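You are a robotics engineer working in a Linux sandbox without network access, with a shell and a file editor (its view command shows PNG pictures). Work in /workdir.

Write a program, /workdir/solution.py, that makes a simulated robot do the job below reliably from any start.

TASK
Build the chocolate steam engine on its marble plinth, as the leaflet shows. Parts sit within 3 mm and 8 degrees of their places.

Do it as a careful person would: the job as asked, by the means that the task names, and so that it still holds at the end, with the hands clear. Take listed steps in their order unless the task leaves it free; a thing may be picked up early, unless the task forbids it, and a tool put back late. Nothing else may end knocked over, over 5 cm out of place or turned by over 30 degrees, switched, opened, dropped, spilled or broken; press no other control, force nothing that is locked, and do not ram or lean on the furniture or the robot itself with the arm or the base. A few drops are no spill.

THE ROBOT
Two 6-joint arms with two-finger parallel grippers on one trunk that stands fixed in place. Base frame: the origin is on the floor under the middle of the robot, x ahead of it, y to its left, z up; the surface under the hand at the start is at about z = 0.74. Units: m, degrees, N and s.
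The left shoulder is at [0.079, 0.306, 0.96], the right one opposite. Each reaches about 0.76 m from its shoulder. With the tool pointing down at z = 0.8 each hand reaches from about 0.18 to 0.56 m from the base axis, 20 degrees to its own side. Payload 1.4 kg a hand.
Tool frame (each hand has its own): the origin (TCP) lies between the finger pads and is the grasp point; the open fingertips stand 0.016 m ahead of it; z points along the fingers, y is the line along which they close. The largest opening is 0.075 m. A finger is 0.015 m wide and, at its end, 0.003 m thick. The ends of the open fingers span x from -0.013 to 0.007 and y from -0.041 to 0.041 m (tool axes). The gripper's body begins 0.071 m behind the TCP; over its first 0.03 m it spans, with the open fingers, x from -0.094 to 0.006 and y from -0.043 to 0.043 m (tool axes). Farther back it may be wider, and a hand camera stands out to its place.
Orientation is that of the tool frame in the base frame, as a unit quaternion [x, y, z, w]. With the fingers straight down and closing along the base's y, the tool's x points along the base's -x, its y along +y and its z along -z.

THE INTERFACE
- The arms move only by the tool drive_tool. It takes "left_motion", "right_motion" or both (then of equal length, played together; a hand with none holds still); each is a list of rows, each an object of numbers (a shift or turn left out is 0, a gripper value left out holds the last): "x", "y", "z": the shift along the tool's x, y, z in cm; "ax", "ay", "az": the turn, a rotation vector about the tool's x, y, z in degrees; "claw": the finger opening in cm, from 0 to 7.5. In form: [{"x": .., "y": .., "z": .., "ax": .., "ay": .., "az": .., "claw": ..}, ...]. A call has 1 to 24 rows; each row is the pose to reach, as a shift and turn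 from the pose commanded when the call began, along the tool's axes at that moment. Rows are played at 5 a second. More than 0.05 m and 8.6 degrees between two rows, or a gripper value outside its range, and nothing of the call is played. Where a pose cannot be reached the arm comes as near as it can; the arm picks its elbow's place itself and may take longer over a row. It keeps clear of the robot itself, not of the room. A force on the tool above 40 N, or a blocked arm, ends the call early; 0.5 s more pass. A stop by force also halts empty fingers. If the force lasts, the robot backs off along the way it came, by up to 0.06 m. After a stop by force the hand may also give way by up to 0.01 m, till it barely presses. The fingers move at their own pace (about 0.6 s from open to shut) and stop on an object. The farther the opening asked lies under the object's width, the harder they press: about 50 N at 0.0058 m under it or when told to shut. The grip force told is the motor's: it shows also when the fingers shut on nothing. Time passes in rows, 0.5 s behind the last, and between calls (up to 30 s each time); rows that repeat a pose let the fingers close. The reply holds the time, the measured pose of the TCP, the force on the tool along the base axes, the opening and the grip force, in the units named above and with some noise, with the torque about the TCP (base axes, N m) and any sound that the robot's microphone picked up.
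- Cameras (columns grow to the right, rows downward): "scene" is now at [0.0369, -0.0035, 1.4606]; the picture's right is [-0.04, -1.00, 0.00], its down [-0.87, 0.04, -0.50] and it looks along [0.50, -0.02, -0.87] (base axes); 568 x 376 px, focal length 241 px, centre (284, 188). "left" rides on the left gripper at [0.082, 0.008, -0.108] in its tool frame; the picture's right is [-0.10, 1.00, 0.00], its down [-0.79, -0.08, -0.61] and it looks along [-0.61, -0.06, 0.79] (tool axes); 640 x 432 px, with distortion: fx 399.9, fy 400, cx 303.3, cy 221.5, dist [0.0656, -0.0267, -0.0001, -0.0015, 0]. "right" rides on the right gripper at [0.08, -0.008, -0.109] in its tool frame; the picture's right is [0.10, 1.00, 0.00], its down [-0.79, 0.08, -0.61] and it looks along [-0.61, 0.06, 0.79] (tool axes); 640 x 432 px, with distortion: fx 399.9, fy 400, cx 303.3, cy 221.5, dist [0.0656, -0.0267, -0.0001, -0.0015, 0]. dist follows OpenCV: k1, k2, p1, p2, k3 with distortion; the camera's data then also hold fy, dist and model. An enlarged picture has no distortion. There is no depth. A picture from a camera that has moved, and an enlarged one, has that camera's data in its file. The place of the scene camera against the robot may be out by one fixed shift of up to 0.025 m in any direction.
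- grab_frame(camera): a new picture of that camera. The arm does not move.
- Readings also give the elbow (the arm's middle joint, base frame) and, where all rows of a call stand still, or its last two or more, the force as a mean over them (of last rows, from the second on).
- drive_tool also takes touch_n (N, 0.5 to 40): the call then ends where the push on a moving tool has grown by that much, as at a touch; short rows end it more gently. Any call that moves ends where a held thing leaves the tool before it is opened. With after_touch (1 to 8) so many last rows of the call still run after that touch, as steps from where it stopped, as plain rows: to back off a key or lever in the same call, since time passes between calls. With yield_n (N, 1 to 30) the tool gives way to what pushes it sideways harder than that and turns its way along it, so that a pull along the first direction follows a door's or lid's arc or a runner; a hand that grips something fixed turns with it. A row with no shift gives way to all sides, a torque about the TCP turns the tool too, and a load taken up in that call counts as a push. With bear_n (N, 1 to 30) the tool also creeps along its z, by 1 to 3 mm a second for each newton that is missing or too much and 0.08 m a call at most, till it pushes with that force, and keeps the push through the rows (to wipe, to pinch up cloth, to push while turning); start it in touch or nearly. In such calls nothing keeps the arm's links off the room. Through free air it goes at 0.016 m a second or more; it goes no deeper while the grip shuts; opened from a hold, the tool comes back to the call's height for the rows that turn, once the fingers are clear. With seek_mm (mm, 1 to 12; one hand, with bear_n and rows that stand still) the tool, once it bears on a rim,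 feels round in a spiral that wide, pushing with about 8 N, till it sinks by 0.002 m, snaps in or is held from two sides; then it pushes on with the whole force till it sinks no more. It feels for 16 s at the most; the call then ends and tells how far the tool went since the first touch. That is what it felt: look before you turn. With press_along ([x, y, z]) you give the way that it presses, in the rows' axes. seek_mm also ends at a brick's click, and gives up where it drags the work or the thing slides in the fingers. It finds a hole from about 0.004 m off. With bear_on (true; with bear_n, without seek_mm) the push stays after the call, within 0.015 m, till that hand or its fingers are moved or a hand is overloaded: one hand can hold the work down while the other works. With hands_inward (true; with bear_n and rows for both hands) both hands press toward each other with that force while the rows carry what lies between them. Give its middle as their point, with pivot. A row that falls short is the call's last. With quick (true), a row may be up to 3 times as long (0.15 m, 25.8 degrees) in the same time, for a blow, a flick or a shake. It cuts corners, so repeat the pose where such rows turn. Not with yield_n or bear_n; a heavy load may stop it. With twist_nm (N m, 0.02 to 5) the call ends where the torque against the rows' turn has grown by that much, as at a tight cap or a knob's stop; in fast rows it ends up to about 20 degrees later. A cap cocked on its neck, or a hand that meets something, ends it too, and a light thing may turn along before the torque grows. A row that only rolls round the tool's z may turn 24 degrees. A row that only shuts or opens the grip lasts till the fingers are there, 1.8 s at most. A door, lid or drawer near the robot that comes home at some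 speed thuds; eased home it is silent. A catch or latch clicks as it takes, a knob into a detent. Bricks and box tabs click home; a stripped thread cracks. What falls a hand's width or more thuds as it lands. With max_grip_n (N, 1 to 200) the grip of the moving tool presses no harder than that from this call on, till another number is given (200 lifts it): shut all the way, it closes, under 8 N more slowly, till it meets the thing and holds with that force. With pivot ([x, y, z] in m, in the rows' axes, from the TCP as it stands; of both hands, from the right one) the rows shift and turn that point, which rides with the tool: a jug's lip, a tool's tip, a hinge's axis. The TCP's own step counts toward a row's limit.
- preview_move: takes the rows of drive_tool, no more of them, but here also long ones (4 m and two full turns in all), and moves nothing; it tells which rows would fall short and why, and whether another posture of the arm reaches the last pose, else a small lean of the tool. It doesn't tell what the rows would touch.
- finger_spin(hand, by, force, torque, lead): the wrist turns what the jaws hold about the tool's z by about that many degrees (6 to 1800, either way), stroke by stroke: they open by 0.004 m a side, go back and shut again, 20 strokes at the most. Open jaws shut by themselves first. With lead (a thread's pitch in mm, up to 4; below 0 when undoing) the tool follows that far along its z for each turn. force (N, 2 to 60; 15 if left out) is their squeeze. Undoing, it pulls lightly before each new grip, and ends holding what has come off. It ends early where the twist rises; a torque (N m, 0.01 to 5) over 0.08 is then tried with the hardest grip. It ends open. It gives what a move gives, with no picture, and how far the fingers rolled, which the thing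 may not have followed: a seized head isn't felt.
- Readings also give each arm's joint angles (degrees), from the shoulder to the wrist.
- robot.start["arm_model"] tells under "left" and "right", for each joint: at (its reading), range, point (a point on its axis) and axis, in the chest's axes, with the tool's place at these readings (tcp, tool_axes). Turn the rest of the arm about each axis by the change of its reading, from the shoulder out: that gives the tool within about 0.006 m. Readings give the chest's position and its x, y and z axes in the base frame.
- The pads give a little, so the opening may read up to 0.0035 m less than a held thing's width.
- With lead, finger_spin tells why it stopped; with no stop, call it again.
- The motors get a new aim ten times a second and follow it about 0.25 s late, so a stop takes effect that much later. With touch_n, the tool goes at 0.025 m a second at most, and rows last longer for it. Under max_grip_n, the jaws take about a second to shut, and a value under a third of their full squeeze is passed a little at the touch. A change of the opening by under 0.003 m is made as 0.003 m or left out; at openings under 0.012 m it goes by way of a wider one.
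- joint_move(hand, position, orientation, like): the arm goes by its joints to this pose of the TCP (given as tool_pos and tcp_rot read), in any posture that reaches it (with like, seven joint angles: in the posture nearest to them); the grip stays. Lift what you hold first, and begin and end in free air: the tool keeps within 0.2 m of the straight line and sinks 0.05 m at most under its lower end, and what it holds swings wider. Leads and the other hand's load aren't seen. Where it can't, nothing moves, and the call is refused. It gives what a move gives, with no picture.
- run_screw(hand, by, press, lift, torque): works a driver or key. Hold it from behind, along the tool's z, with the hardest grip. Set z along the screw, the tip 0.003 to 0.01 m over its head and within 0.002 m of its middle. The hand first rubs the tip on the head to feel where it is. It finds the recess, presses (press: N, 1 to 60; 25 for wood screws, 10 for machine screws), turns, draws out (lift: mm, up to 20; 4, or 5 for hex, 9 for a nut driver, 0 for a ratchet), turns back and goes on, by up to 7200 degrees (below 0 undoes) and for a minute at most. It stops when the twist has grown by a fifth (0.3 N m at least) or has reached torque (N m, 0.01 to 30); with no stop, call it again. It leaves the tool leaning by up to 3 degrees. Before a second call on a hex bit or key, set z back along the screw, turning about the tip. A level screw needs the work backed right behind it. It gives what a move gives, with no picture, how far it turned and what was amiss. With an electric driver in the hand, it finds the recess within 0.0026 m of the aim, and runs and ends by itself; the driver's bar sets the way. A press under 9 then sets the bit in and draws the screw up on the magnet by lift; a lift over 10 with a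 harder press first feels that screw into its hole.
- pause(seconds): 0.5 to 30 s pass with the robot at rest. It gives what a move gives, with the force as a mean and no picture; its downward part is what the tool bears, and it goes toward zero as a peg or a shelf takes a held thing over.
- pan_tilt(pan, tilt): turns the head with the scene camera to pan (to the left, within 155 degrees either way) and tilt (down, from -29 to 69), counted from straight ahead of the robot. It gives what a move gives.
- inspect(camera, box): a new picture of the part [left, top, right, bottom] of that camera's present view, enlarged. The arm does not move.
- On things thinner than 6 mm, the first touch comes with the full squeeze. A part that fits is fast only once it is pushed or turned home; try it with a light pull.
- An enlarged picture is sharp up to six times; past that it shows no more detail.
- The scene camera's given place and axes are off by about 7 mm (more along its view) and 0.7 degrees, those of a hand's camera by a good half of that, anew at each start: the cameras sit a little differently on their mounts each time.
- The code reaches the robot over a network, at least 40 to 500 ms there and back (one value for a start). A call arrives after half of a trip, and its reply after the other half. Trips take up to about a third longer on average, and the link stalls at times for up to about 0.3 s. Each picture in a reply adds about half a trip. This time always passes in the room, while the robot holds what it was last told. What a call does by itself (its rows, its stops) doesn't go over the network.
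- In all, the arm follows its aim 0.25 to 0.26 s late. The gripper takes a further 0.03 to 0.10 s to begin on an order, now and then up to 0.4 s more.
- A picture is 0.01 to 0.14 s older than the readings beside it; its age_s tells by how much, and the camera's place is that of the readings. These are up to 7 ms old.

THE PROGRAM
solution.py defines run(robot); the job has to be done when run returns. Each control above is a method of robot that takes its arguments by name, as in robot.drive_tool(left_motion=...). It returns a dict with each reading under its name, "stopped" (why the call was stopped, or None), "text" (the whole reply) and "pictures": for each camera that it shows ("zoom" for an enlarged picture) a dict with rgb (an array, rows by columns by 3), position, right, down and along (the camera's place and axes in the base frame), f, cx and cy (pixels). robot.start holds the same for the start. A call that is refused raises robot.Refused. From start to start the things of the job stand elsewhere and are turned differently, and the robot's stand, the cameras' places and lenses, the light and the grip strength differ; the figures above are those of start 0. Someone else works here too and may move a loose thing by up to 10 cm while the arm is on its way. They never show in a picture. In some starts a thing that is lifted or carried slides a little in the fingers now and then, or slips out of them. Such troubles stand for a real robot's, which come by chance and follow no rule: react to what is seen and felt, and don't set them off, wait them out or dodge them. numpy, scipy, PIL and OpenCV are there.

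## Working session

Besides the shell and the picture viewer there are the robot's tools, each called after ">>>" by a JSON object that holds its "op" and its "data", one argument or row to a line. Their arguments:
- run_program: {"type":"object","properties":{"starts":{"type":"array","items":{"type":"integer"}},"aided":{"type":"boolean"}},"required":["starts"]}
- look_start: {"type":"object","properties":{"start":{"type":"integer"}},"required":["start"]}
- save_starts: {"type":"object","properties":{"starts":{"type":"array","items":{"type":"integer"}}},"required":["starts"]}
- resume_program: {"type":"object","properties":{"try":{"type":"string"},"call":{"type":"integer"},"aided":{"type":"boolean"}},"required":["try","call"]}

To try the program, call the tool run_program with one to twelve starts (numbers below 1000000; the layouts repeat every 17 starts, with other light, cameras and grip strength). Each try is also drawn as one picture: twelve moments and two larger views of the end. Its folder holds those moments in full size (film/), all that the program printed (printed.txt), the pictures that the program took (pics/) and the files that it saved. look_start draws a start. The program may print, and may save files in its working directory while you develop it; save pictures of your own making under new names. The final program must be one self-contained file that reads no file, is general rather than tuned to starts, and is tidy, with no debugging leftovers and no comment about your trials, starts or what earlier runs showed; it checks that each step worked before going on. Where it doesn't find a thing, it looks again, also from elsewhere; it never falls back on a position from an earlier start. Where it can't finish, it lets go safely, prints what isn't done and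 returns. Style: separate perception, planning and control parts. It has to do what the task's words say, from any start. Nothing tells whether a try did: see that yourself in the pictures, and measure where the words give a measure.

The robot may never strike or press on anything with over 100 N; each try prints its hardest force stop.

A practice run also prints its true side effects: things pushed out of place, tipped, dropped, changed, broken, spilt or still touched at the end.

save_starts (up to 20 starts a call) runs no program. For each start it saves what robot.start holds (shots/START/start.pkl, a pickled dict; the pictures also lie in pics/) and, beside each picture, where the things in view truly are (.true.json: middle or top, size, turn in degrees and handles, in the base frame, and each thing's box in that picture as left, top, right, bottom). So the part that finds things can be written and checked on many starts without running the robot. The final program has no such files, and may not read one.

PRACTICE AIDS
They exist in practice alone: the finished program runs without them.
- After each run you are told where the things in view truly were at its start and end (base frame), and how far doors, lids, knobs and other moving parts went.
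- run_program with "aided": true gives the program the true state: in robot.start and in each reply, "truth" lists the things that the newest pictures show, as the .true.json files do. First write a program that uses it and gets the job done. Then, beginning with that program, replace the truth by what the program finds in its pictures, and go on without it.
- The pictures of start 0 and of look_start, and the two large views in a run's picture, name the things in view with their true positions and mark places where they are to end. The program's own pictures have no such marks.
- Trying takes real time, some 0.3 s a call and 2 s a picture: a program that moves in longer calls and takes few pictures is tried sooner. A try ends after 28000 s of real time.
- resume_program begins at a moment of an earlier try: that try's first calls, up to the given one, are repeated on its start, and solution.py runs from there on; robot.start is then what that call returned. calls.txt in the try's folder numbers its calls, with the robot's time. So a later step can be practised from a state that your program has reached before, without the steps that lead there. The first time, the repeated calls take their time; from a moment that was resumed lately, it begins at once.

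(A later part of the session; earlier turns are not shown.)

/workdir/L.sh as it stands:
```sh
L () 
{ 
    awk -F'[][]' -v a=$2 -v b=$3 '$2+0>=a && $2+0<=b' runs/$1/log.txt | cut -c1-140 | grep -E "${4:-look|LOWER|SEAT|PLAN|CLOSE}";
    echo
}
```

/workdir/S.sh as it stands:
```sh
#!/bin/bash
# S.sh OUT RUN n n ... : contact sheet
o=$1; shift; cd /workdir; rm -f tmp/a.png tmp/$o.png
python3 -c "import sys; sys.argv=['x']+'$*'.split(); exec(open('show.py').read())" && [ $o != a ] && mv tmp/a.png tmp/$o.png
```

```bash
cd /workdir && cat src/40_catalogue.py src/54_finding.py
```

```text
# ======================================================================================
# Catalogue: the parts, where the leaflet puts them, and the hand
# (lengths in mm; x runs from the engine's front to its rear, z is up)
# ======================================================================================

TABLE_Z = 0.74
BOTH = (-1, 1)


def peg(x, foot, top, radius):
    return turned([(foot, radius), (top - 1.6, radius), (top, radius - 1.6)], CREAM, (x, 0, 0), n=16)


def mirrored(side, a, b):
    return sorted((side * a, side * b))


def plinth_shape():
    pieces = [block(span(0, 250), span(0, 109.8), (0, 17.8), WHITE),
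              block((108.8, 118.1), span(0, 59.3), (26, 40), RED)]
    pieces += [block(span(30.17 * (k - 3.5), 11.4), span(0, 80), (17.8, 20.8), MILK) for k in range(8)]
    pieces += [block(span(0, 236.2), span(22.6 * s, 7.4), (20.8, 24.9), DARK) for s in BOTH]
    for x in (slot + 8.4 * s for slot in AXLES for s in BOTH):
        outline = [(17.8, x - 3.15), (43.2, x - 3.15), (46.9, x), (43.2, x + 3.15), (17.8, x + 3.15)]
        pieces.append(prism(outline, span(0, 34.5), 1, DARK))
    for x in PILLARS:
        pieces += [block(span(x, 15.7), span(0, 27.7), (17.8, 61), DARK), peg(x, 61, 69, 4.3)]
    return Shape(pieces)


def wheelset_shape():
    pieces = [turned([(-18.8, 4.3), (18.8, 4.3)], DARK, axis=1, n=16)]
    for s in BOTH:
        pieces += [turned([(18.8 * s, 17), (25.2 * s, 17)], RED, axis=1, n=32),
                   turned([(25.2 * s, 4.9), (25.6 * s, 4.9)], GOLD, axis=1, n=12)]
    return Shape(pieces, Y)


def footplate_shape():
    pads = [((-67.7, -40.5), span(0, 22.3)), ((-20.4, 6.8), span(0, 22.3)), ((26.4, 37), (8, 19.65)),
            ((37, 59.4), span(0, 39.3)), ((71, 95.1), span(0, 45.3))]
    pieces = [block((-98.8, 101), span(0, 54), (0, 8.9), DARK), block((-101.1, -98.8), span(0, 54), (0, 8.9), RED),
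              peg(-89.6, 8.9, 18, 3.7)]
    return Shape(pieces + [block(x, y, (8.9, 15.1), CREAM, bevel=1.5) for x, y in pads])


def boiler_shape():
    axis = dict(at=(0, 0, 26.3), axis=0, n=32)
    pieces = [turned([(-46, 19.7), (-44.8, 20.95), (44.8, 20.95), (46, 19.7)], MILK, **axis),
              turned([(-46.9, 16.9), (-45, 16.9)], DARK, **axis), block((-42.3, 41.2), span(0, 30.8), (0, 11.5), MILK)]
    pieces += [turned([(x - 1.55, 21.25), (x + 1.55, 21.25)], GOLD, **axis) for x in (-18, 12.2, 41.3)]
    for x in BOILER_PEGS:
        pieces += [turned([(40, 9.5), (48, 9.5)], MILK, (x, 0, 0), n=16), peg(x, 48, 57, 3.7)]
    return Shape(pieces)


def walls(length, width, thickness, heights, material):
    x, y = length / 2, width / 2
    return [piece for s in BOTH for piece in (block(mirrored(s, x - thickness, x), (-y, y), heights, material),
                                              block((-x, x), mirrored(s, y - thickness, y), heights, material))]


def cab_shape():
    pieces = walls(42.2, 48.2, 3.75, (0, 29.9), RED) + walls(42.2, 48.2, 3.75, (47.3, 56), RED)
    for s, t in itertools.product(BOTH, BOTH):
        pieces += [block(mirrored(s, 17.35, 21.1), mirrored(t, 14.4, 24.1), (29.9, 47.3), RED),
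                   block(mirrored(s, 12.4, 21.1), mirrored(t, 20.35, 24.1), (29.9, 47.3), RED)]
    return Shape(pieces)


def bunker_shape():
    return Shape(walls(32.1, 53.1, 3.25, (0, 24), MILK) + [block(span(0, 31), span(0, 52), (7, 13), MILK),
                                                             block(span(0, 31), span(0, 2.4), (13, 19.4), MILK)])


def roof_shape():
    arch = [(-27, 5.8), (27, 5.8), (27, 11), (15.3, 15.8), (0, 17.9), (-15.3, 15.8), (-27, 11)]
    return Shape([prism(arch, span(0, 48), 0, CREAM), block(span(0, 33), span(0, 38.8), (0, 5.8), CREAM)])


def leaflet_shape():
    return Shape([prism([(0, 0), (267, 154), (267, 157), (0, 3)], span(0, 432), 1, WHITE)])


def turns_about(axis, count):
    return pose(rot(np.arange(count)[:, None] * 2 * np.pi / count * axis))


@dataclass(eq=False)
class Kind:
    """A sort of part. A pinch is (point, closing axis, width, cost).

    It can be put down with any of downs pointing down, and may also come to lie with one of perches so.
    """
    name: str
    shape: Shape
    symmetries: np.ndarray
    downs: list
    pinches: list
    grip_n: float = 10
    weight_n: float = 0.1
    enough_support: float = 0.6
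    perches: tuple = ()

    def nearest_twin(self, T, other):
        """Of the poses in which the part looks as it does at T, the one that is turned least from the other."""
        twins, axis = T @ self.symmetries, self.shape.spin_axis
        twin = twins[pose_gap(twins, other)[1].argmin()]
        if axis is None:
            return twin
        return pose(turn_between(other[:3, :3] @ axis, twin[:3, :3] @ axis) @ other[:3, :3], twin[:3, 3])

    def misfit(self, T, goal):
        """How far the part's middle at T is from where it is at the goal, and how far it is visibly turned."""
        offset = apply(T, self.shape.centre) - apply(goal, self.shape.centre)
        return offset, pose_gap(self.nearest_twin(T, goal), goal)[1]

    def rests(self, downs, step):
        """For each way down, its poses of rest over the origin of a level floor, at distinct headings a step apart."""
        for down in downs:
            R = turn_between(down, -Z)
            middle = R @ self.shape.centre
            rest = pose(R, [-middle[0], -middle[1], -(self.shape.corners @ R[2]).min()])
            keeps_level = np.sum(self.symmetries[:, :3, :3] @ R[2] @ R[2] > 0.999)
            yield pose(rot(np.arange(0, 2 * np.pi / keeps_level - 1e-6, step)[:, None] * Z)) @ rest


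def both_ways(pinches):
    return [(point, s * axis, width, cost) for point, axis, width, cost in pinches for s in BOTH]


def round_peg(point, width, cost):
    return [(point, axis, width, cost) for axis in turns_about(Z, 12)[:6, :3, 1]]


def box_pinches(length, width, heights):
    """Across the middle of a box at these (height, cost), and near its upper corners."""
    top = max(heights)[0] + 2
    return ([((0, 0, z), axis, size, cost) for axis, size in ((X, length), (Y, width)) for z, cost in heights]
            + [((s * (length / 2 - 6), 0, top), Y, width, 2) for s in BOTH]
            + [((0, s * (width / 2 - 6), top), X, length, 2) for s in BOTH])


def round_kind(name, profiles, material, downs, pinches, slants=(), grip_n=8):
    """A turned part. A pinch is (height, width, cost); slants are the angles from upright at which it may perch."""
    shape = Shape([turned(profile, material) for profile in profiles], Z)
    length = shape.high[2] / MM
    pinches = [((0, 0, height), Y, width, cost) for height, width, cost in pinches]
    pinches += both_ways([((0, 0, length / 2), Z, length, 3)])
    perches = [rot(slant * DEG * Y) @ -Z for slant in slants]
    return Kind(name, shape, turns_about(Z, 24), downs, pinches, grip_n, perches=perches)


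AXLES, PILLARS, BOILER_PEGS = (-56.2, -8.1, 56.2), (-32.3, 26), (-32.5, -2.35, 26.85)
ONCE, TWICE = turns_about(Z, 1), turns_about(Z, 2)
LEAFLET = Kind("leaflet", leaflet_shape(), ONCE, [-Z], [], enough_support=0.3)
BOARD = Kind("board", Shape([block(span(0, 270), span(0, 250), (0, 6), WHITE)]), TWICE, [-Z], [])
PLINTH = Kind("plinth", plinth_shape(), ONCE, [-Z], both_ways(
    [((x, 0, 54), axis, width, 0) for x in PILLARS for axis, width in ((X, 15.7), (Y, 27.7))]), 40)
WHEELSET = Kind("wheelset", wheelset_shape(), (TWICE[:, None] @ turns_about(Y, 24)).reshape(-1, 4, 4), [-Z, Y],
                [((0, 0, 0), Y, 51.2, 0), ((0, 21.8, 0), X, 34, 1), ((0, 0, 0), X, 8.4, 1)])
FOOTPLATE = Kind("footplate", footplate_shape(), ONCE, [-Z, Z, Y, -Y], both_ways(
    [((2 + x, 0, 6), Y, 54, (x / 18) ** 2) for x in (0, -15, 15, -30, 30, -60, 60)]
    + [((-6.8, 0, z), X, 27.2, 3) for z in (12.6, 13.6)] + [((0, 0, 12.6), Y, 22.3, 4)]), 25, 1.4)
BOILER = Kind("boiler", boiler_shape(), ONCE, [-Z, X, -X, (0, 1, -0.26), (0, -1, -0.26)], both_ways(
    [((x, 0, 26.3), Y, 42, (x / 14) ** 2) for x in (0, -12, 12, -28, 28)]
    + [((0, 0, 26.3), rot(a * DEG * X) @ Y, 42, (a / 20) ** 2) for a in (-30, -15, 15, 30)]
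    + [((-2.3, 0, 28.4), Z, 56.9, 3)] + round_peg((-2.3, 0, 53), 7.3, 4)), 25, 0.9)
CAB = Kind("cab", cab_shape(), TWICE, [-Z, Z, X, Y], box_pinches(42.2, 48.2, [(10, 0.5), (26, 0), (50, 0.5)])
           + [((s * 11, 22.2, 52), t * Y, 3.8, 4) for s in BOTH for t in BOTH]
           + [((19.2, s * 14, 52), t * X, 3.8, 4) for s in BOTH for t in BOTH], 12, 0.3)
BUNKER = Kind("bunker", bunker_shape(), TWICE, [-Z, Z, X, Y], box_pinches(32.1, 53.1, [(12, 0), (18, 0.3)]), 12, 0.2)
ROOF = Kind("roof", roof_shape(), TWICE, [-Z, Z, X],
            [((0, y, z), X, 48, (y / 12) ** 2) for y, z in ((0, 12.5), (-12, 12), (12, 12), (-20, 11), (20, 11))]
            + [((x, 0, 9), Y, 54, 1 + (x / 14) ** 2) for x in (0, -18, 18)], 12, 0.25)
FUNNEL = round_kind("funnel", [[(0, 8.9), (22, 8.9)], [(22, 8.9), (31.5, 12.65), (37.1, 13.05)]], DARK,
                    [-Z, Z, (1, 0, -0.125)], [(33, 25.8, 0), (12, 17.8, 0)])
STEAM_DOME = round_kind("steam dome", [[(0, 11.5), (12.75, 11.5), (18.1, 9.5), (20.65, 6.3), (22, 1.8)]], GOLD,
                        [-Z, X], [(8, 23, 0), (11, 23, 1)], (110, 141, 165))
SAND_DOME = round_kind("sand dome", [[(0, 9), (13.1, 9), (17, 5.1)]], CREAM, [-Z, Z, X],
                       [(8, 18, 0), (11, 18, 1)], (135,))
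LAMP = round_kind("lamp", [[(0, 8), (15.8, 8), (21, 4.05)]], YELLOW, [-Z, Z, X], [(10, 16, 0), (13.5, 16, 0.7)], (127,))
TRUFFLE = round_kind("truffle", [[(0, 8.3), (2, 9.9), (15.5, 9.9), (21, 7.6), (22.7, 5.5), (24, 2.4)]], DARK, [-Z, X],
                     [(12, 20, 0), (16, 20, 0.3)], (113, 141, 180), 2)


@dataclass(eq=False)
class Seat:
    """Where a part goes on its carrier, and how far above that it first meets what guides it.

    slides are heights from which it may go home by itself where the fingers have no room; play is its room sideways;
    tight is an axis along which it fits so closely that the fingers should centre it.
    """
    kind: Kind
    carrier: Kind
    place: tuple
    entry: float
    slides: tuple = ()
    play: float = 1.2
    tight: tuple = (0, 0, 0)


STEPS = [[Seat(WHEELSET, PLINTH, (x, 0, 42), 20, tight=(0, 1, 0)) for x in AXLES],
         [Seat(FOOTPLATE, PLINTH, (-4.1, 0, 61), 8)],
         [Seat(BOILER, FOOTPLATE, (-29.85, 0, 8.9), 6.5)],
         [Seat(BUNKER, FOOTPLATE, (83.1, 0, 8.9), 6.5), Seat(CAB, FOOTPLATE, (43, 0, 8.9), 6.5)],
         [Seat(LAMP, FOOTPLATE, (-89.6, 0, 8.9), 9.1, (4, 7))]
         + [Seat(kind, BOILER, (x, 0, 48), 9, (5,)) for kind, x in zip((FUNNEL, STEAM_DOME, SAND_DOME), BOILER_PEGS)],
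         [Seat(TRUFFLE, BUNKER, (0, 12.3 * s, 13), 11, (3, 6, 9, 12, 15), 3) for s in BOTH],
         [Seat(ROOF, CAB, (0, 0, 50.2), 6)]]
SEATS = [seat for step in STEPS for seat in step]
FIXTURES = [PLINTH, LEAFLET, BOARD, BOARD]
PARTS = sorted((seat.kind for seat in SEATS), key=lambda kind: -kind.shape.radius)


@dataclass(eq=False)
class Thing(Body):
    """A body of a known kind; seat is where it sits on the engine, if it does."""
    kind: Kind = None
    seat: Seat = None

    def at(self, T, spread=None):
        return Thing(T, self.shape, spread, self.kind)


# Sections of a finger across the tool's z: z, least and greatest x, inner and outer face from the pad
FINGER = np.array([(16, -1, 4.4, 0, 2.9), (13, -6.9, 6, 0, 2.7), (0, -18.3, 6, 0, 5), (-10, -26.4, 6, 0.4, 6.7),
                   (-16, -31.4, 6, 0.7, 8.4), (-22, -36.1, 6, 0.9, 11.1), (-35, -52.4, 6, 2.8, 16.5),
                   (-46, -94, 6, 3, 26), (-62, -94, 6, 3.5, 28)])
CAMERA_MOUNTS = {"left": ((80, 7.8, -108.5), (-0.098, 0.995, 0), (-0.609, -0.0595, 0.791)),
                 "right": ((80, -7.8, -109.5), (0.098, 0.995, 0), (-0.609, 0.0595, 0.791))}


def camera_pose(position, right, along):
    along = unit(along)
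    down = unit(np.cross(along, right))
    return pose(np.stack([np.cross(down, along), down, along], 1), position)


def nominal_mount(side):
    position, right, along = CAMERA_MOUNTS[side]
    return camera_pose(np.array(position) * MM, right, along)


def finger_shapes(gap):
    """The tips, and the roots with the palm, of the two fingers at that opening (in m), in the tool frame."""
    tips, roots = [], [block((-95, 8), span(0, 140), (-85, -58), GREY)]
    for s in BOTH:
        rings = [rectangle((x0, x1), mirrored(s, gap / MM / 2 + inner, gap / MM / 2 + outer), z)
                 for z, x0, x1, inner, outer in FINGER]
        for k in range(len(rings) - 1):
            (tips if k < 6 else roots).append(Piece(rings[k:k + 2], GREY))
    return Shape(tips), Shape(roots)


def hand_balls(gap):
    """Balls (x, y, z, radius) that fill the hand at that opening (in m), with some spare away from the fingertips."""
    balls = []
    for z in (14.6, 12, 8, 4, 0, -5, -10, -16, -24, -35, -48):
        x0, x1, inner, outer = [np.interp(-z, -FINGER[:, 0], column) for column in FINGER.T[1:]]
        radius = (outer - inner) / 2
        for x in np.linspace(x0 + radius, x1 - radius, int((x1 - x0) / max(4.5, 1.6 * radius)) + 1):
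            balls += [(x, s * (gap / MM / 2 + inner + radius), z, radius) for s in BOTH]
    half = max(34, gap / MM / 2 + 20)
    balls += [(x, y, -73, 16) for x in np.linspace(-84, -5, 5) for y in np.linspace(-half, half, 6)]
    balls += [(-44, 0, z, 34) for z in (-105, -130, -155)] + [(-44, 0, -185, 50)]
    balls += [(x, 0, -122, 9) for x in (0, 18, 36, 54, 70)]
    for side in SIDES:
        corners = np.array(list(itertools.product(BOTH, BOTH, BOTH))) * 7 - 13 * Z
        balls += [(*corner, 7) for corner in apply(nominal_mount(side), corners * MM) / MM]
    return np.array(balls) * MM


TRUNK = Body(np.eye(4), Shape([block((-300, 175), span(0, 850), (500, 900), GREY)]
                              + [turned([(900, 70), (1030, 70)], GREY, (60, y, 0), n=12) for y in (-300, 300)]
                              + [turned([(900, 60), (1500, 60)], GREY, n=12)]))


# ======================================================================================
# Perception: finding things that lie on the table
# ======================================================================================

DECKS = {BOARD: TABLE_Z + 6 * MM, PLINTH: TABLE_Z + 20 * MM, FOOTPLATE: TABLE_Z + 70 * MM}


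def floor_height(points, decks):
    """Height of the table, or of the highest of these flat things, under these points."""
    floor = np.full(points.shape[:-1], TABLE_Z)
    for deck in decks:
        over = np.all(np.abs(apply(inv(deck.pose), points)[..., :2]) < deck.shape.high[:2], -1)
        floor = np.maximum(floor, DECKS[deck.kind] * (over & (points[..., 2] > DECKS[deck.kind] - 12 * MM)))
    return floor


def is_aloft(thing):
    """Whether a part lies on the engine rather than on the table."""
    return thing.corners[:, 2].min() > TABLE_Z + 12 * MM


def level_spread(T, across, up, tilt, turn):
    """Covariance, in the axes of pose T, from standard deviations along and about the room's axes."""
    return spread_seen_from(pose(T[:3, :3]), spread_of((across, across, up), (tilt, tilt, turn)))


def resting_spread(thing, across, turn, doubt=0.0, tilt=5 * DEG):
    """A fixture lies flat on the table; a part may lean on a rib or a board's edge, and more so on the engine."""
    if thing.kind not in PARTS:
        return level_spread(thing.pose, across, 0.2 * MM + doubt, 0.1 * DEG + doubt, turn)
    if is_aloft(thing):
        return level_spread(thing.pose, across, 3 * MM, 2 * tilt, turn)
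    return level_spread(thing.pose, across, 1.5 * MM + doubt, min(tilt, 3 * MM / thing.shape.radius), turn)


def leaning(T, shape, decks):
    """The pose that a part takes when let down from a level pose onto the table and these flat things."""
    middle = apply(T, shape.centre)
    points = apply(T, shape.surface_points(3 * MM))
    floor = floor_height(points, decks)
    if np.ptp(floor) == 0:
        return shift((floor - points[:, 2]).max() * Z) @ T
    rise, *slopes = linprog([1, 0, 0], -np.column_stack([np.ones(len(points)), (points - middle)[:, :2]]) / MM,
                            (points[:, 2] - floor) / MM, bounds=[(None, None)] + [(-0.3, 0.3)] * 2).x
    return pose(turn_between(Z, [-slopes[0], -slopes[1], 1]), middle + rise * Z) @ shift(-middle) @ T


def table_outline(view, stride):
    """Which cells of a coarse grid lie within the outline of the table top."""
    top = cv2.morphologyEx((view.chart(8)[..., TABLE] > 0.9).astype(np.uint8), cv2.MORPH_OPEN, np.ones((3, 3)))
    count, labels, stats, _ = cv2.connectedComponentsWithStats(top)
    mask = np.zeros(view.size[::-1] // stride, np.uint8)
    if count > 1:
        cells = np.argwhere(labels == 1 + stats[1:, cv2.CC_STAT_AREA].argmax())[:, ::-1]
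        cv2.fillConvexPoly(mask, cv2.convexHull(((cells + 0.5) * 8 / stride).astype(np.int32)), 1)
    return mask > 0


def credit(fit, thing):
    """How well a fit bears a thing out, as a factor of about 1 at best."""
    return fit.support(thing)[0] ** 2 * (1 + 0.4 * fit.edges[thing].crease_support()) / (1 + fit.strain() / 50)


def presence(view, thing, others):
    """From -1 to 1, how much better the picture's colours suit the thing being there than what is behind it."""
    corners = view.project(thing.corners)
    grid = np.stack(np.meshgrid(*np.linspace(corners.min(0), corners.max(0), 30).T), -1).reshape(-1, 2)
    grid, around = grid[view.holds(grid)], [t for t in others if view.may_show(t)] + view.placed_riders()
    if not len(grid):
        return 0.0
    there, behind = [view.cast(grid, bodies).material % UNKNOWN for bodies in (around + [thing], around)]
    like, cells = view.likeness(view.colours(grid[None])[0]), np.arange(len(grid))
    evidence = like[cells, there] - like[cells, behind]
    return float(evidence.sum() / (np.abs(evidence).sum() + 30))


class Finder:
    """Looks through one view for a thing of some kind that the known things don't account for.

    on_table keeps the search within the table's outline; aloft extends it to what may lie on the engine.
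    """

    def __init__(self, view, kind, known, on_table=False, aloft=False):
        self.view, self.kind, self.aloft, self.known = view, kind, aloft, [t for t in known if view.may_show(t)]
        self.decks = [t for t in known
                      if t.kind is BOARD or (aloft and t.kind in DECKS and (t.seat or t.kind is PLINTH))]
        self.rests = np.concatenate(list(kind.rests([*kind.downs, *kind.perches], 15 * DEG)))
        self.sample = self._laid(self.rests[0], view.middle)
        self.stride = stride_for(view, self.sample)
        hiding = [t for t in self.known if t.kind is not BOARD or kind is BOARD]
        self.gain = (surprise_chart if aloft and hiding else gain_chart)(view, self.stride, hiding)
        if on_table:
            self.gain *= table_outline(view, self.stride)[..., None]

    def _laid(self, rest, pixel):
        """A thing resting so, with its middle at that pixel."""
        height = apply(rest, self.kind.shape.centre)[2]
        floors = [DECKS[deck.kind] for deck in self.decks if self.kind in PARTS
                  and floor_height(self.view.at_height(pixel, DECKS[deck.kind] + height), [deck]) > TABLE_Z]
        middle = self.view.at_height(pixel, max(floors, default=TABLE_Z) + height)
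        return Thing(shift(middle - height * Z) @ rest, self.kind.shape, kind=self.kind)

    def spots(self, most=18):
        """Pixels round which the mix of colours is most like the kind's; the rarer a colour, the more it counts."""
        areas = Template(self.view, [self.sample], self.stride, 50).areas
        blur, shares, shown = 0.5 * np.sqrt(areas.sum() / np.pi), areas / areas.sum(), np.maximum(self.gain, 0)
        weights = {m: (shown[..., m].mean() + 0.005) ** -0.5 for m in np.flatnonzero(areas)}
        heat = sum(weight * np.minimum(cv2.GaussianBlur(shown[..., m], (0, 0), blur), shares[m])
                   for m, weight in weights.items())
        heat /= sum(weight * shares[m] for m, weight in weights.items())
        spots, least = [], max(0.15, 0.4 * heat.max())
        while len(spots) < most and heat.max() > least:
            row, column = np.unravel_index(heat.argmax(), heat.shape)
            spots.append((np.array([column, row]) + 0.5) * self.stride)
            cv2.circle(heat, (int(column), int(row)), int(3 * blur), 0, -1)
        return spots

    def _slid(self, rest, pixel, share):
        template = Template(self.view, [self._laid(rest, pixel)], self.stride, 20)
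        score, offset = template.slide(self.gain, int(share * max(template.material.shape)) + 1)
        return score, rest, pixel + offset

    def _guesses(self, spot, most):
        """The few distinct poses of rest near that pixel whose colours match best."""
        trials = sorted((self._slid(rest, spot, 0.4) for rest in self.rests), key=lambda t: -t[0])
        trials = sorted((self._slid(rest, pixel, 0.15) for _, rest, pixel in trials[:6 * most]), key=lambda t: -t[0])
        guesses = []
        for score, rest, pixel in trials:
            thing = self._laid(rest, pixel)
            fresh = all(self.kind.misfit(other.pose, thing.pose)[1] > 35 * DEG for other in guesses)
            upright = rest[2, 2] > 0.9 and self.kind.shape.spin_axis is not None
            if fresh and score > 0.5 * trials[0][0] > 0 and (len(guesses) < most or upright):
                guesses.append(thing)
        return guesses

    def _let_down(self, thing):
        """The part, leaning on what is under it, with its middle at the same pixel."""
        if self.kind in PARTS:
            pixel = self.view.project(thing.centre)
            thing.pose = leaning(thing.pose, thing.shape, self.decks)
            thing.pose = shift(self.view.at_height(pixel, thing.centre[2]) - thing.centre) @ thing.pose
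        return thing

    def _rate(self, thing, doubt, reach):
        """Fit the thing to the picture's edges; gives its merit, and the share and number of its edges found."""
        thing.spread = resting_spread(thing, 10 * MM, 15 * DEG, doubt)
        fit = Fit(self.view, self.known + [thing], [thing], [thing], reaches=np.geomspace(reach, 1.5 * MM, 3))
        score = Template(self.view, [thing], self.stride).slide(self.gain, 0)[0]
        area = score * (self.stride * np.linalg.norm(thing.centre - self.view.eye) / self.view.f) ** 2
        likely = 1 if thing.pose[2, 2] > 0.9 else 0.9 if thing.pose[2, 2] > -0.9 else 0.8
        return likely * area * credit(fit, thing), *fit.support(thing)

    def _convincing(self, thing, share, count):
        """Whether a find is more than a shadow; among the engine's parts it takes more to be sure of that."""
        if self.aloft:
            return count > 2 * FEW_EDGES and share > 0.7 and presence(self.view, thing, self.known) > 0.6
        return count > 12 and share > self.kind.enough_support

    def candidates(self, spots=None, doubt=0.0, rival=None, most=5):
        """The things, with their merits, that the picture bears out well enough.

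        doubt is that of the camera's height; a rival is what is believed to be there, and has the benefit of the doubt.
        """
        found, reach = {}, max(0.12 * self.kind.shape.radius, 4 * MM)
        for tried, spot in enumerate(spots or self.spots()):
            if tried >= 6 and (found or self.aloft):
                break
            for thing in map(self._let_down, self._guesses(spot, most)):
                merit, share, count = self._rate(thing, doubt, reach)
                if merit > 0 and self._convincing(thing, share, count):
                    found[thing] = merit * (1.1 if rival and alike(thing, rival) else 1)
        if rival:
            twin = rival.at(rival.pose)
            merit, share, count = self._rate(twin, doubt, 2 * MM)
            if merit > 0 and count > 12 and share > self.kind.enough_support:
                found[twin] = merit * (1.07 if alike(twin, rival) else 0.97)
        return found

    def find(self, **options):
        """The thing that the picture bears out best, or None."""
        found = self.candidates(**options)
        return max(found, key=found.get, default=None)


def alike(thing, other):
    """Whether two guesses at a thing's pose are nearly the same."""
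    offset, angle = thing.kind.misfit(thing.pose, other.pose)
    return np.linalg.norm(offset) < 0.6 * thing.shape.radius and angle < 25 * DEG
```

```bash
cd /workdir && . ./L.sh; L 029_start73 255 420 "." | grep -v -E "settle|line miss" | head -120; cat show.py
```

```text
[ 257] look45 d=0.6mm 0.0deg sup 0.92  
[ 266] look46 d=0.4mm 0.1deg sup 0.88  
[ 269] CLOSE gap 40.8 F 23.4 moved [1. 0.1 0.4]
[ 274] look47 d=1.5mm 0.1deg sup 0.93  held 0.86/289 [-0.4 -0. 0.1 -0.2 -0.1 0.1]
[ 274] PLAN boiler in hand -> l cost 5.4/0 w42 table (288,-154,763) 30v yaw120 2s
[ 275] STOP stopped in row 9 (left hand): the held thing left the tool; the commanded pose is now the measured one []
[ 275] TROUBLE the boiler has slipped out of the fingers
[ 278] travel l q=[38 -30 90 80 0 0] miss [0.4 2.9 1.5] 0.4
[ 286] ENGINE moved 0.0
[ 286] FORGOT []
[ 286] SURVEY48 missing []
[ 286] PLAN boiler (624,269,762) 83v yaw94 -> l cost 18.3/4 w57 table (413,438,795) 42v yaw120 from (650,263,764) 47v yaw-109 19s
[ 287] travel l q=[-15 68 43 50 45 -76] miss [1.1 -0.2 -0.7] 0.3
[ 290] look49 d=1.8mm 0.6deg sup 0.93  
[ 290] identified boiler [-109.9 1113. 53.9] 179.6 views 1
[ 290] PLAN boiler (518,1370,807) 79^ yaw-63 -> None 11s
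[ 290] TROUBLE there is no way to take the boiler to its place
[ 293] travel l q=[38 -30 90 80 0 0] miss [3.2 3.7 0.6] 0.5
[ 301] ENGINE moved 0.0
[ 301] FORGOT []
[ 301] SURVEY50 missing []
[ 301] PLAN boiler (518,1370,807) 79^ yaw-63 -> None 11s
[ 304] look51 d=1.5mm 0.4deg sup 0.82  
[ 305] travel l q=[-11 61 44 58 6 84] miss [0.2 -1. 0.3] 0.2
[ 308] look52 d=0.6mm 0.3deg sup 0.89  
[ 310] travel l q=[2 59 48 56 -5 -85] miss [-1.8 -0.2 -1.1] 0.2
[ 313] look53 d=0.4mm 0.1deg sup 0.84  
[ 315] travel l q=[-2 34 109 -10 -11 57] miss [-0.8 -1.2 1.1] 0.1
[ 318] look54 d=0.8mm 0.1deg sup 0.95  
[ 318] identified boiler [105. -1116.8 -49.] 176.8 views 4
[ 318] PLAN boiler (619,266,763) 90^ yaw92 -> l cost 16.8/2 w57 table (413,437,794) 48v yaw120 from (645,259,770) 42v yaw-100 14s
[ 320] travel l q=[-14 69 38 57 40 -84] miss [0.5 0.3 -0.5] 0.2
[ 323] look55 d=0.8mm 0.3deg sup 0.95  
[ 325] travel l q=[-11 60 46 58 6 84] miss [-1.3 -1.2 1.] 0.3
[ 328] look56 d=0.5mm 0.2deg sup 0.91  
[ 328] TROUBLE the boiler is not where it was
[ 330] travel l q=[38 -30 90 80 0 0] miss [-0.6 -0.9 -0.2] 0.3
[ 338] ENGINE moved 0.0
[ 338] FORGOT []
[ 338] SURVEY57 missing []
[ 338] PLAN boiler (622,268,762) 86v yaw94 -> l cost 18.4/5 w57 table (413,438,795) 39v yaw120 from (647,261,766) 51v yaw-106 13s
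[ 340] travel l q=[-17 64 54 41 49 -76] miss [1.8 3. 2.5] 0.2
[ 343] look58 d=0.6mm 0.4deg sup 0.95  
[ 345] travel l q=[-10 61 44 58 6 84] miss [-0.2 -2.2 0.4] 0.4
[ 348] look59 d=0.5mm 0.2deg sup 0.87  
[ 348] TROUBLE the boiler is not where it was
[ 350] travel l q=[38 -30 90 80 0 0] miss [-1.3 2.2 0.3] 0.3
[ 358] ENGINE moved 0.0
[ 358] FORGOT []
[ 358] SURVEY60 missing []
[ 358] PLAN boiler (622,268,762) 86v yaw94 -> l cost 18.5/5 w57 table (413,438,795) 39v yaw120 from (648,262,766) 51v yaw-106 14s
[ 359] travel l q=[-17 64 52 42 49 -76] miss [0.4 2.8 -2.6] 0.5
[ 362] look61 d=0.7mm 0.3deg sup 0.94  
[ 365] travel l q=[-10 61 44 58 6 84] miss [0.1 -2.3 0.7] 0.2
[ 368] look62 d=0.6mm 0.3deg sup 0.87  
[ 368] TROUBLE the boiler is not where it was
[ 370] travel l q=[38 -30 90 80 0 0] miss [-0.6 2.3 0.6] 0.3
[ 378] ENGINE moved 0.0
[ 378] FORGOT []
[ 378] SURVEY63 missing []
[ 378] PLAN boiler (622,268,762) 86v yaw94 -> l cost 18.4/5 w57 table (413,438,795) 39v yaw120 from (647,261,766) 51v yaw-107 14s
[ 380] travel l q=[-16 63 54 41 49 -75] miss [1.2 -1.3 7.5] 0.3
[ 383] look64 d=0.5mm 0.3deg sup 0.95  
[ 385] travel l q=[-10 61 44 58 6 84] miss [1.3 -1.5 -0.] 0.1
[ 388] look65 d=0.6mm 0.3deg sup 0.87  
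[ 388] TROUBLE the boiler is not where it was
[ 390] travel l q=[38 -30 90 80 0 0] miss [-1.1 1.8 -0.4] 0.6
[ 398] ENGINE moved 0.0
[ 398] FORGOT []
[ 398] SURVEY66 missing []
[ 398] PLAN boiler (626,269,762) 80v yaw94 -> l cost 19.2/5 w57 table (413,438,795) 39v yaw120 from (651,263,763) 50v yaw-98 12s
[ 399] travel l q=[-16 74 33 58 50 -86] miss [1. 1.2 0.9] 0.3
[ 402] look67 d=0.3mm 0.3deg sup 0.92  
[ 404] travel l q=[-10 62 42 59 6 84] miss [0.4 -1.8 -0.5] 0.2
[ 407] look68 d=0.4mm 0.3deg sup 0.83  
[ 407] TROUBLE the boiler is not where it was
[ 411] travel l q=[38 -30 90 80 0 0] miss [4.2 0.1 5.7] 0.4
[ 419] ENGINE moved 0.0
[ 419] FORGOT []
[ 419] SURVEY69 missing []
[ 419] PLAN boiler (622,268,762) 87v yaw94 -> l cost 18.5/5 w57 table (413,438,795) 39v yaw120 from (647,261,766) 52v yaw-106 13s

"""show.py RUNDIR n1 n2 ... [RUNDIR n ...] [crop|@kind[:half]] [raw] : contact sheet of look overlays"""
import sys; sys.path.insert(0,'/workdir')
from rec import *
ims=[];names=[]; crop='crop' in sys.argv; at=None; half=150
for a in sys.argv[1:]:
    if a in('crop','raw'): continue
    if a[0]=='@': at,*h=a[1:].split(':'); half=int(h[0]) if h else 150; continue
    if '_' in a: R=records(a); continue
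    r=R[int(a)]; im=picture(r); v,T,held=view_of(r)
    if 'raw' in sys.argv: im=overlay(v,[])
    if at:
        P=[v.project(t.centre) for t in T+([v.placed_riders()[-1]] if held else []) if (t.kind if hasattr(t,'kind') else held.kind).name.startswith(at) and v.local(t.centre)[2]>0]
        c=min(P,key=lambda p:np.linalg.norm(p-(600,400))) if P else np.array([600,400]); c=np.clip(c.astype(int),half,v.size-half); im=im[c[1]-half:c[1]+half,c[0]-half:c[0]+half]
    ims.append(im[150:650,280:940] if crop else im); names.append(a)
sheet(ims,names,*((4,340) if at else ()))
```

```bash
cd /workdir && ./S.sh b 029_start73 49 51 55 56 58 59
```

```text
(no output)
```

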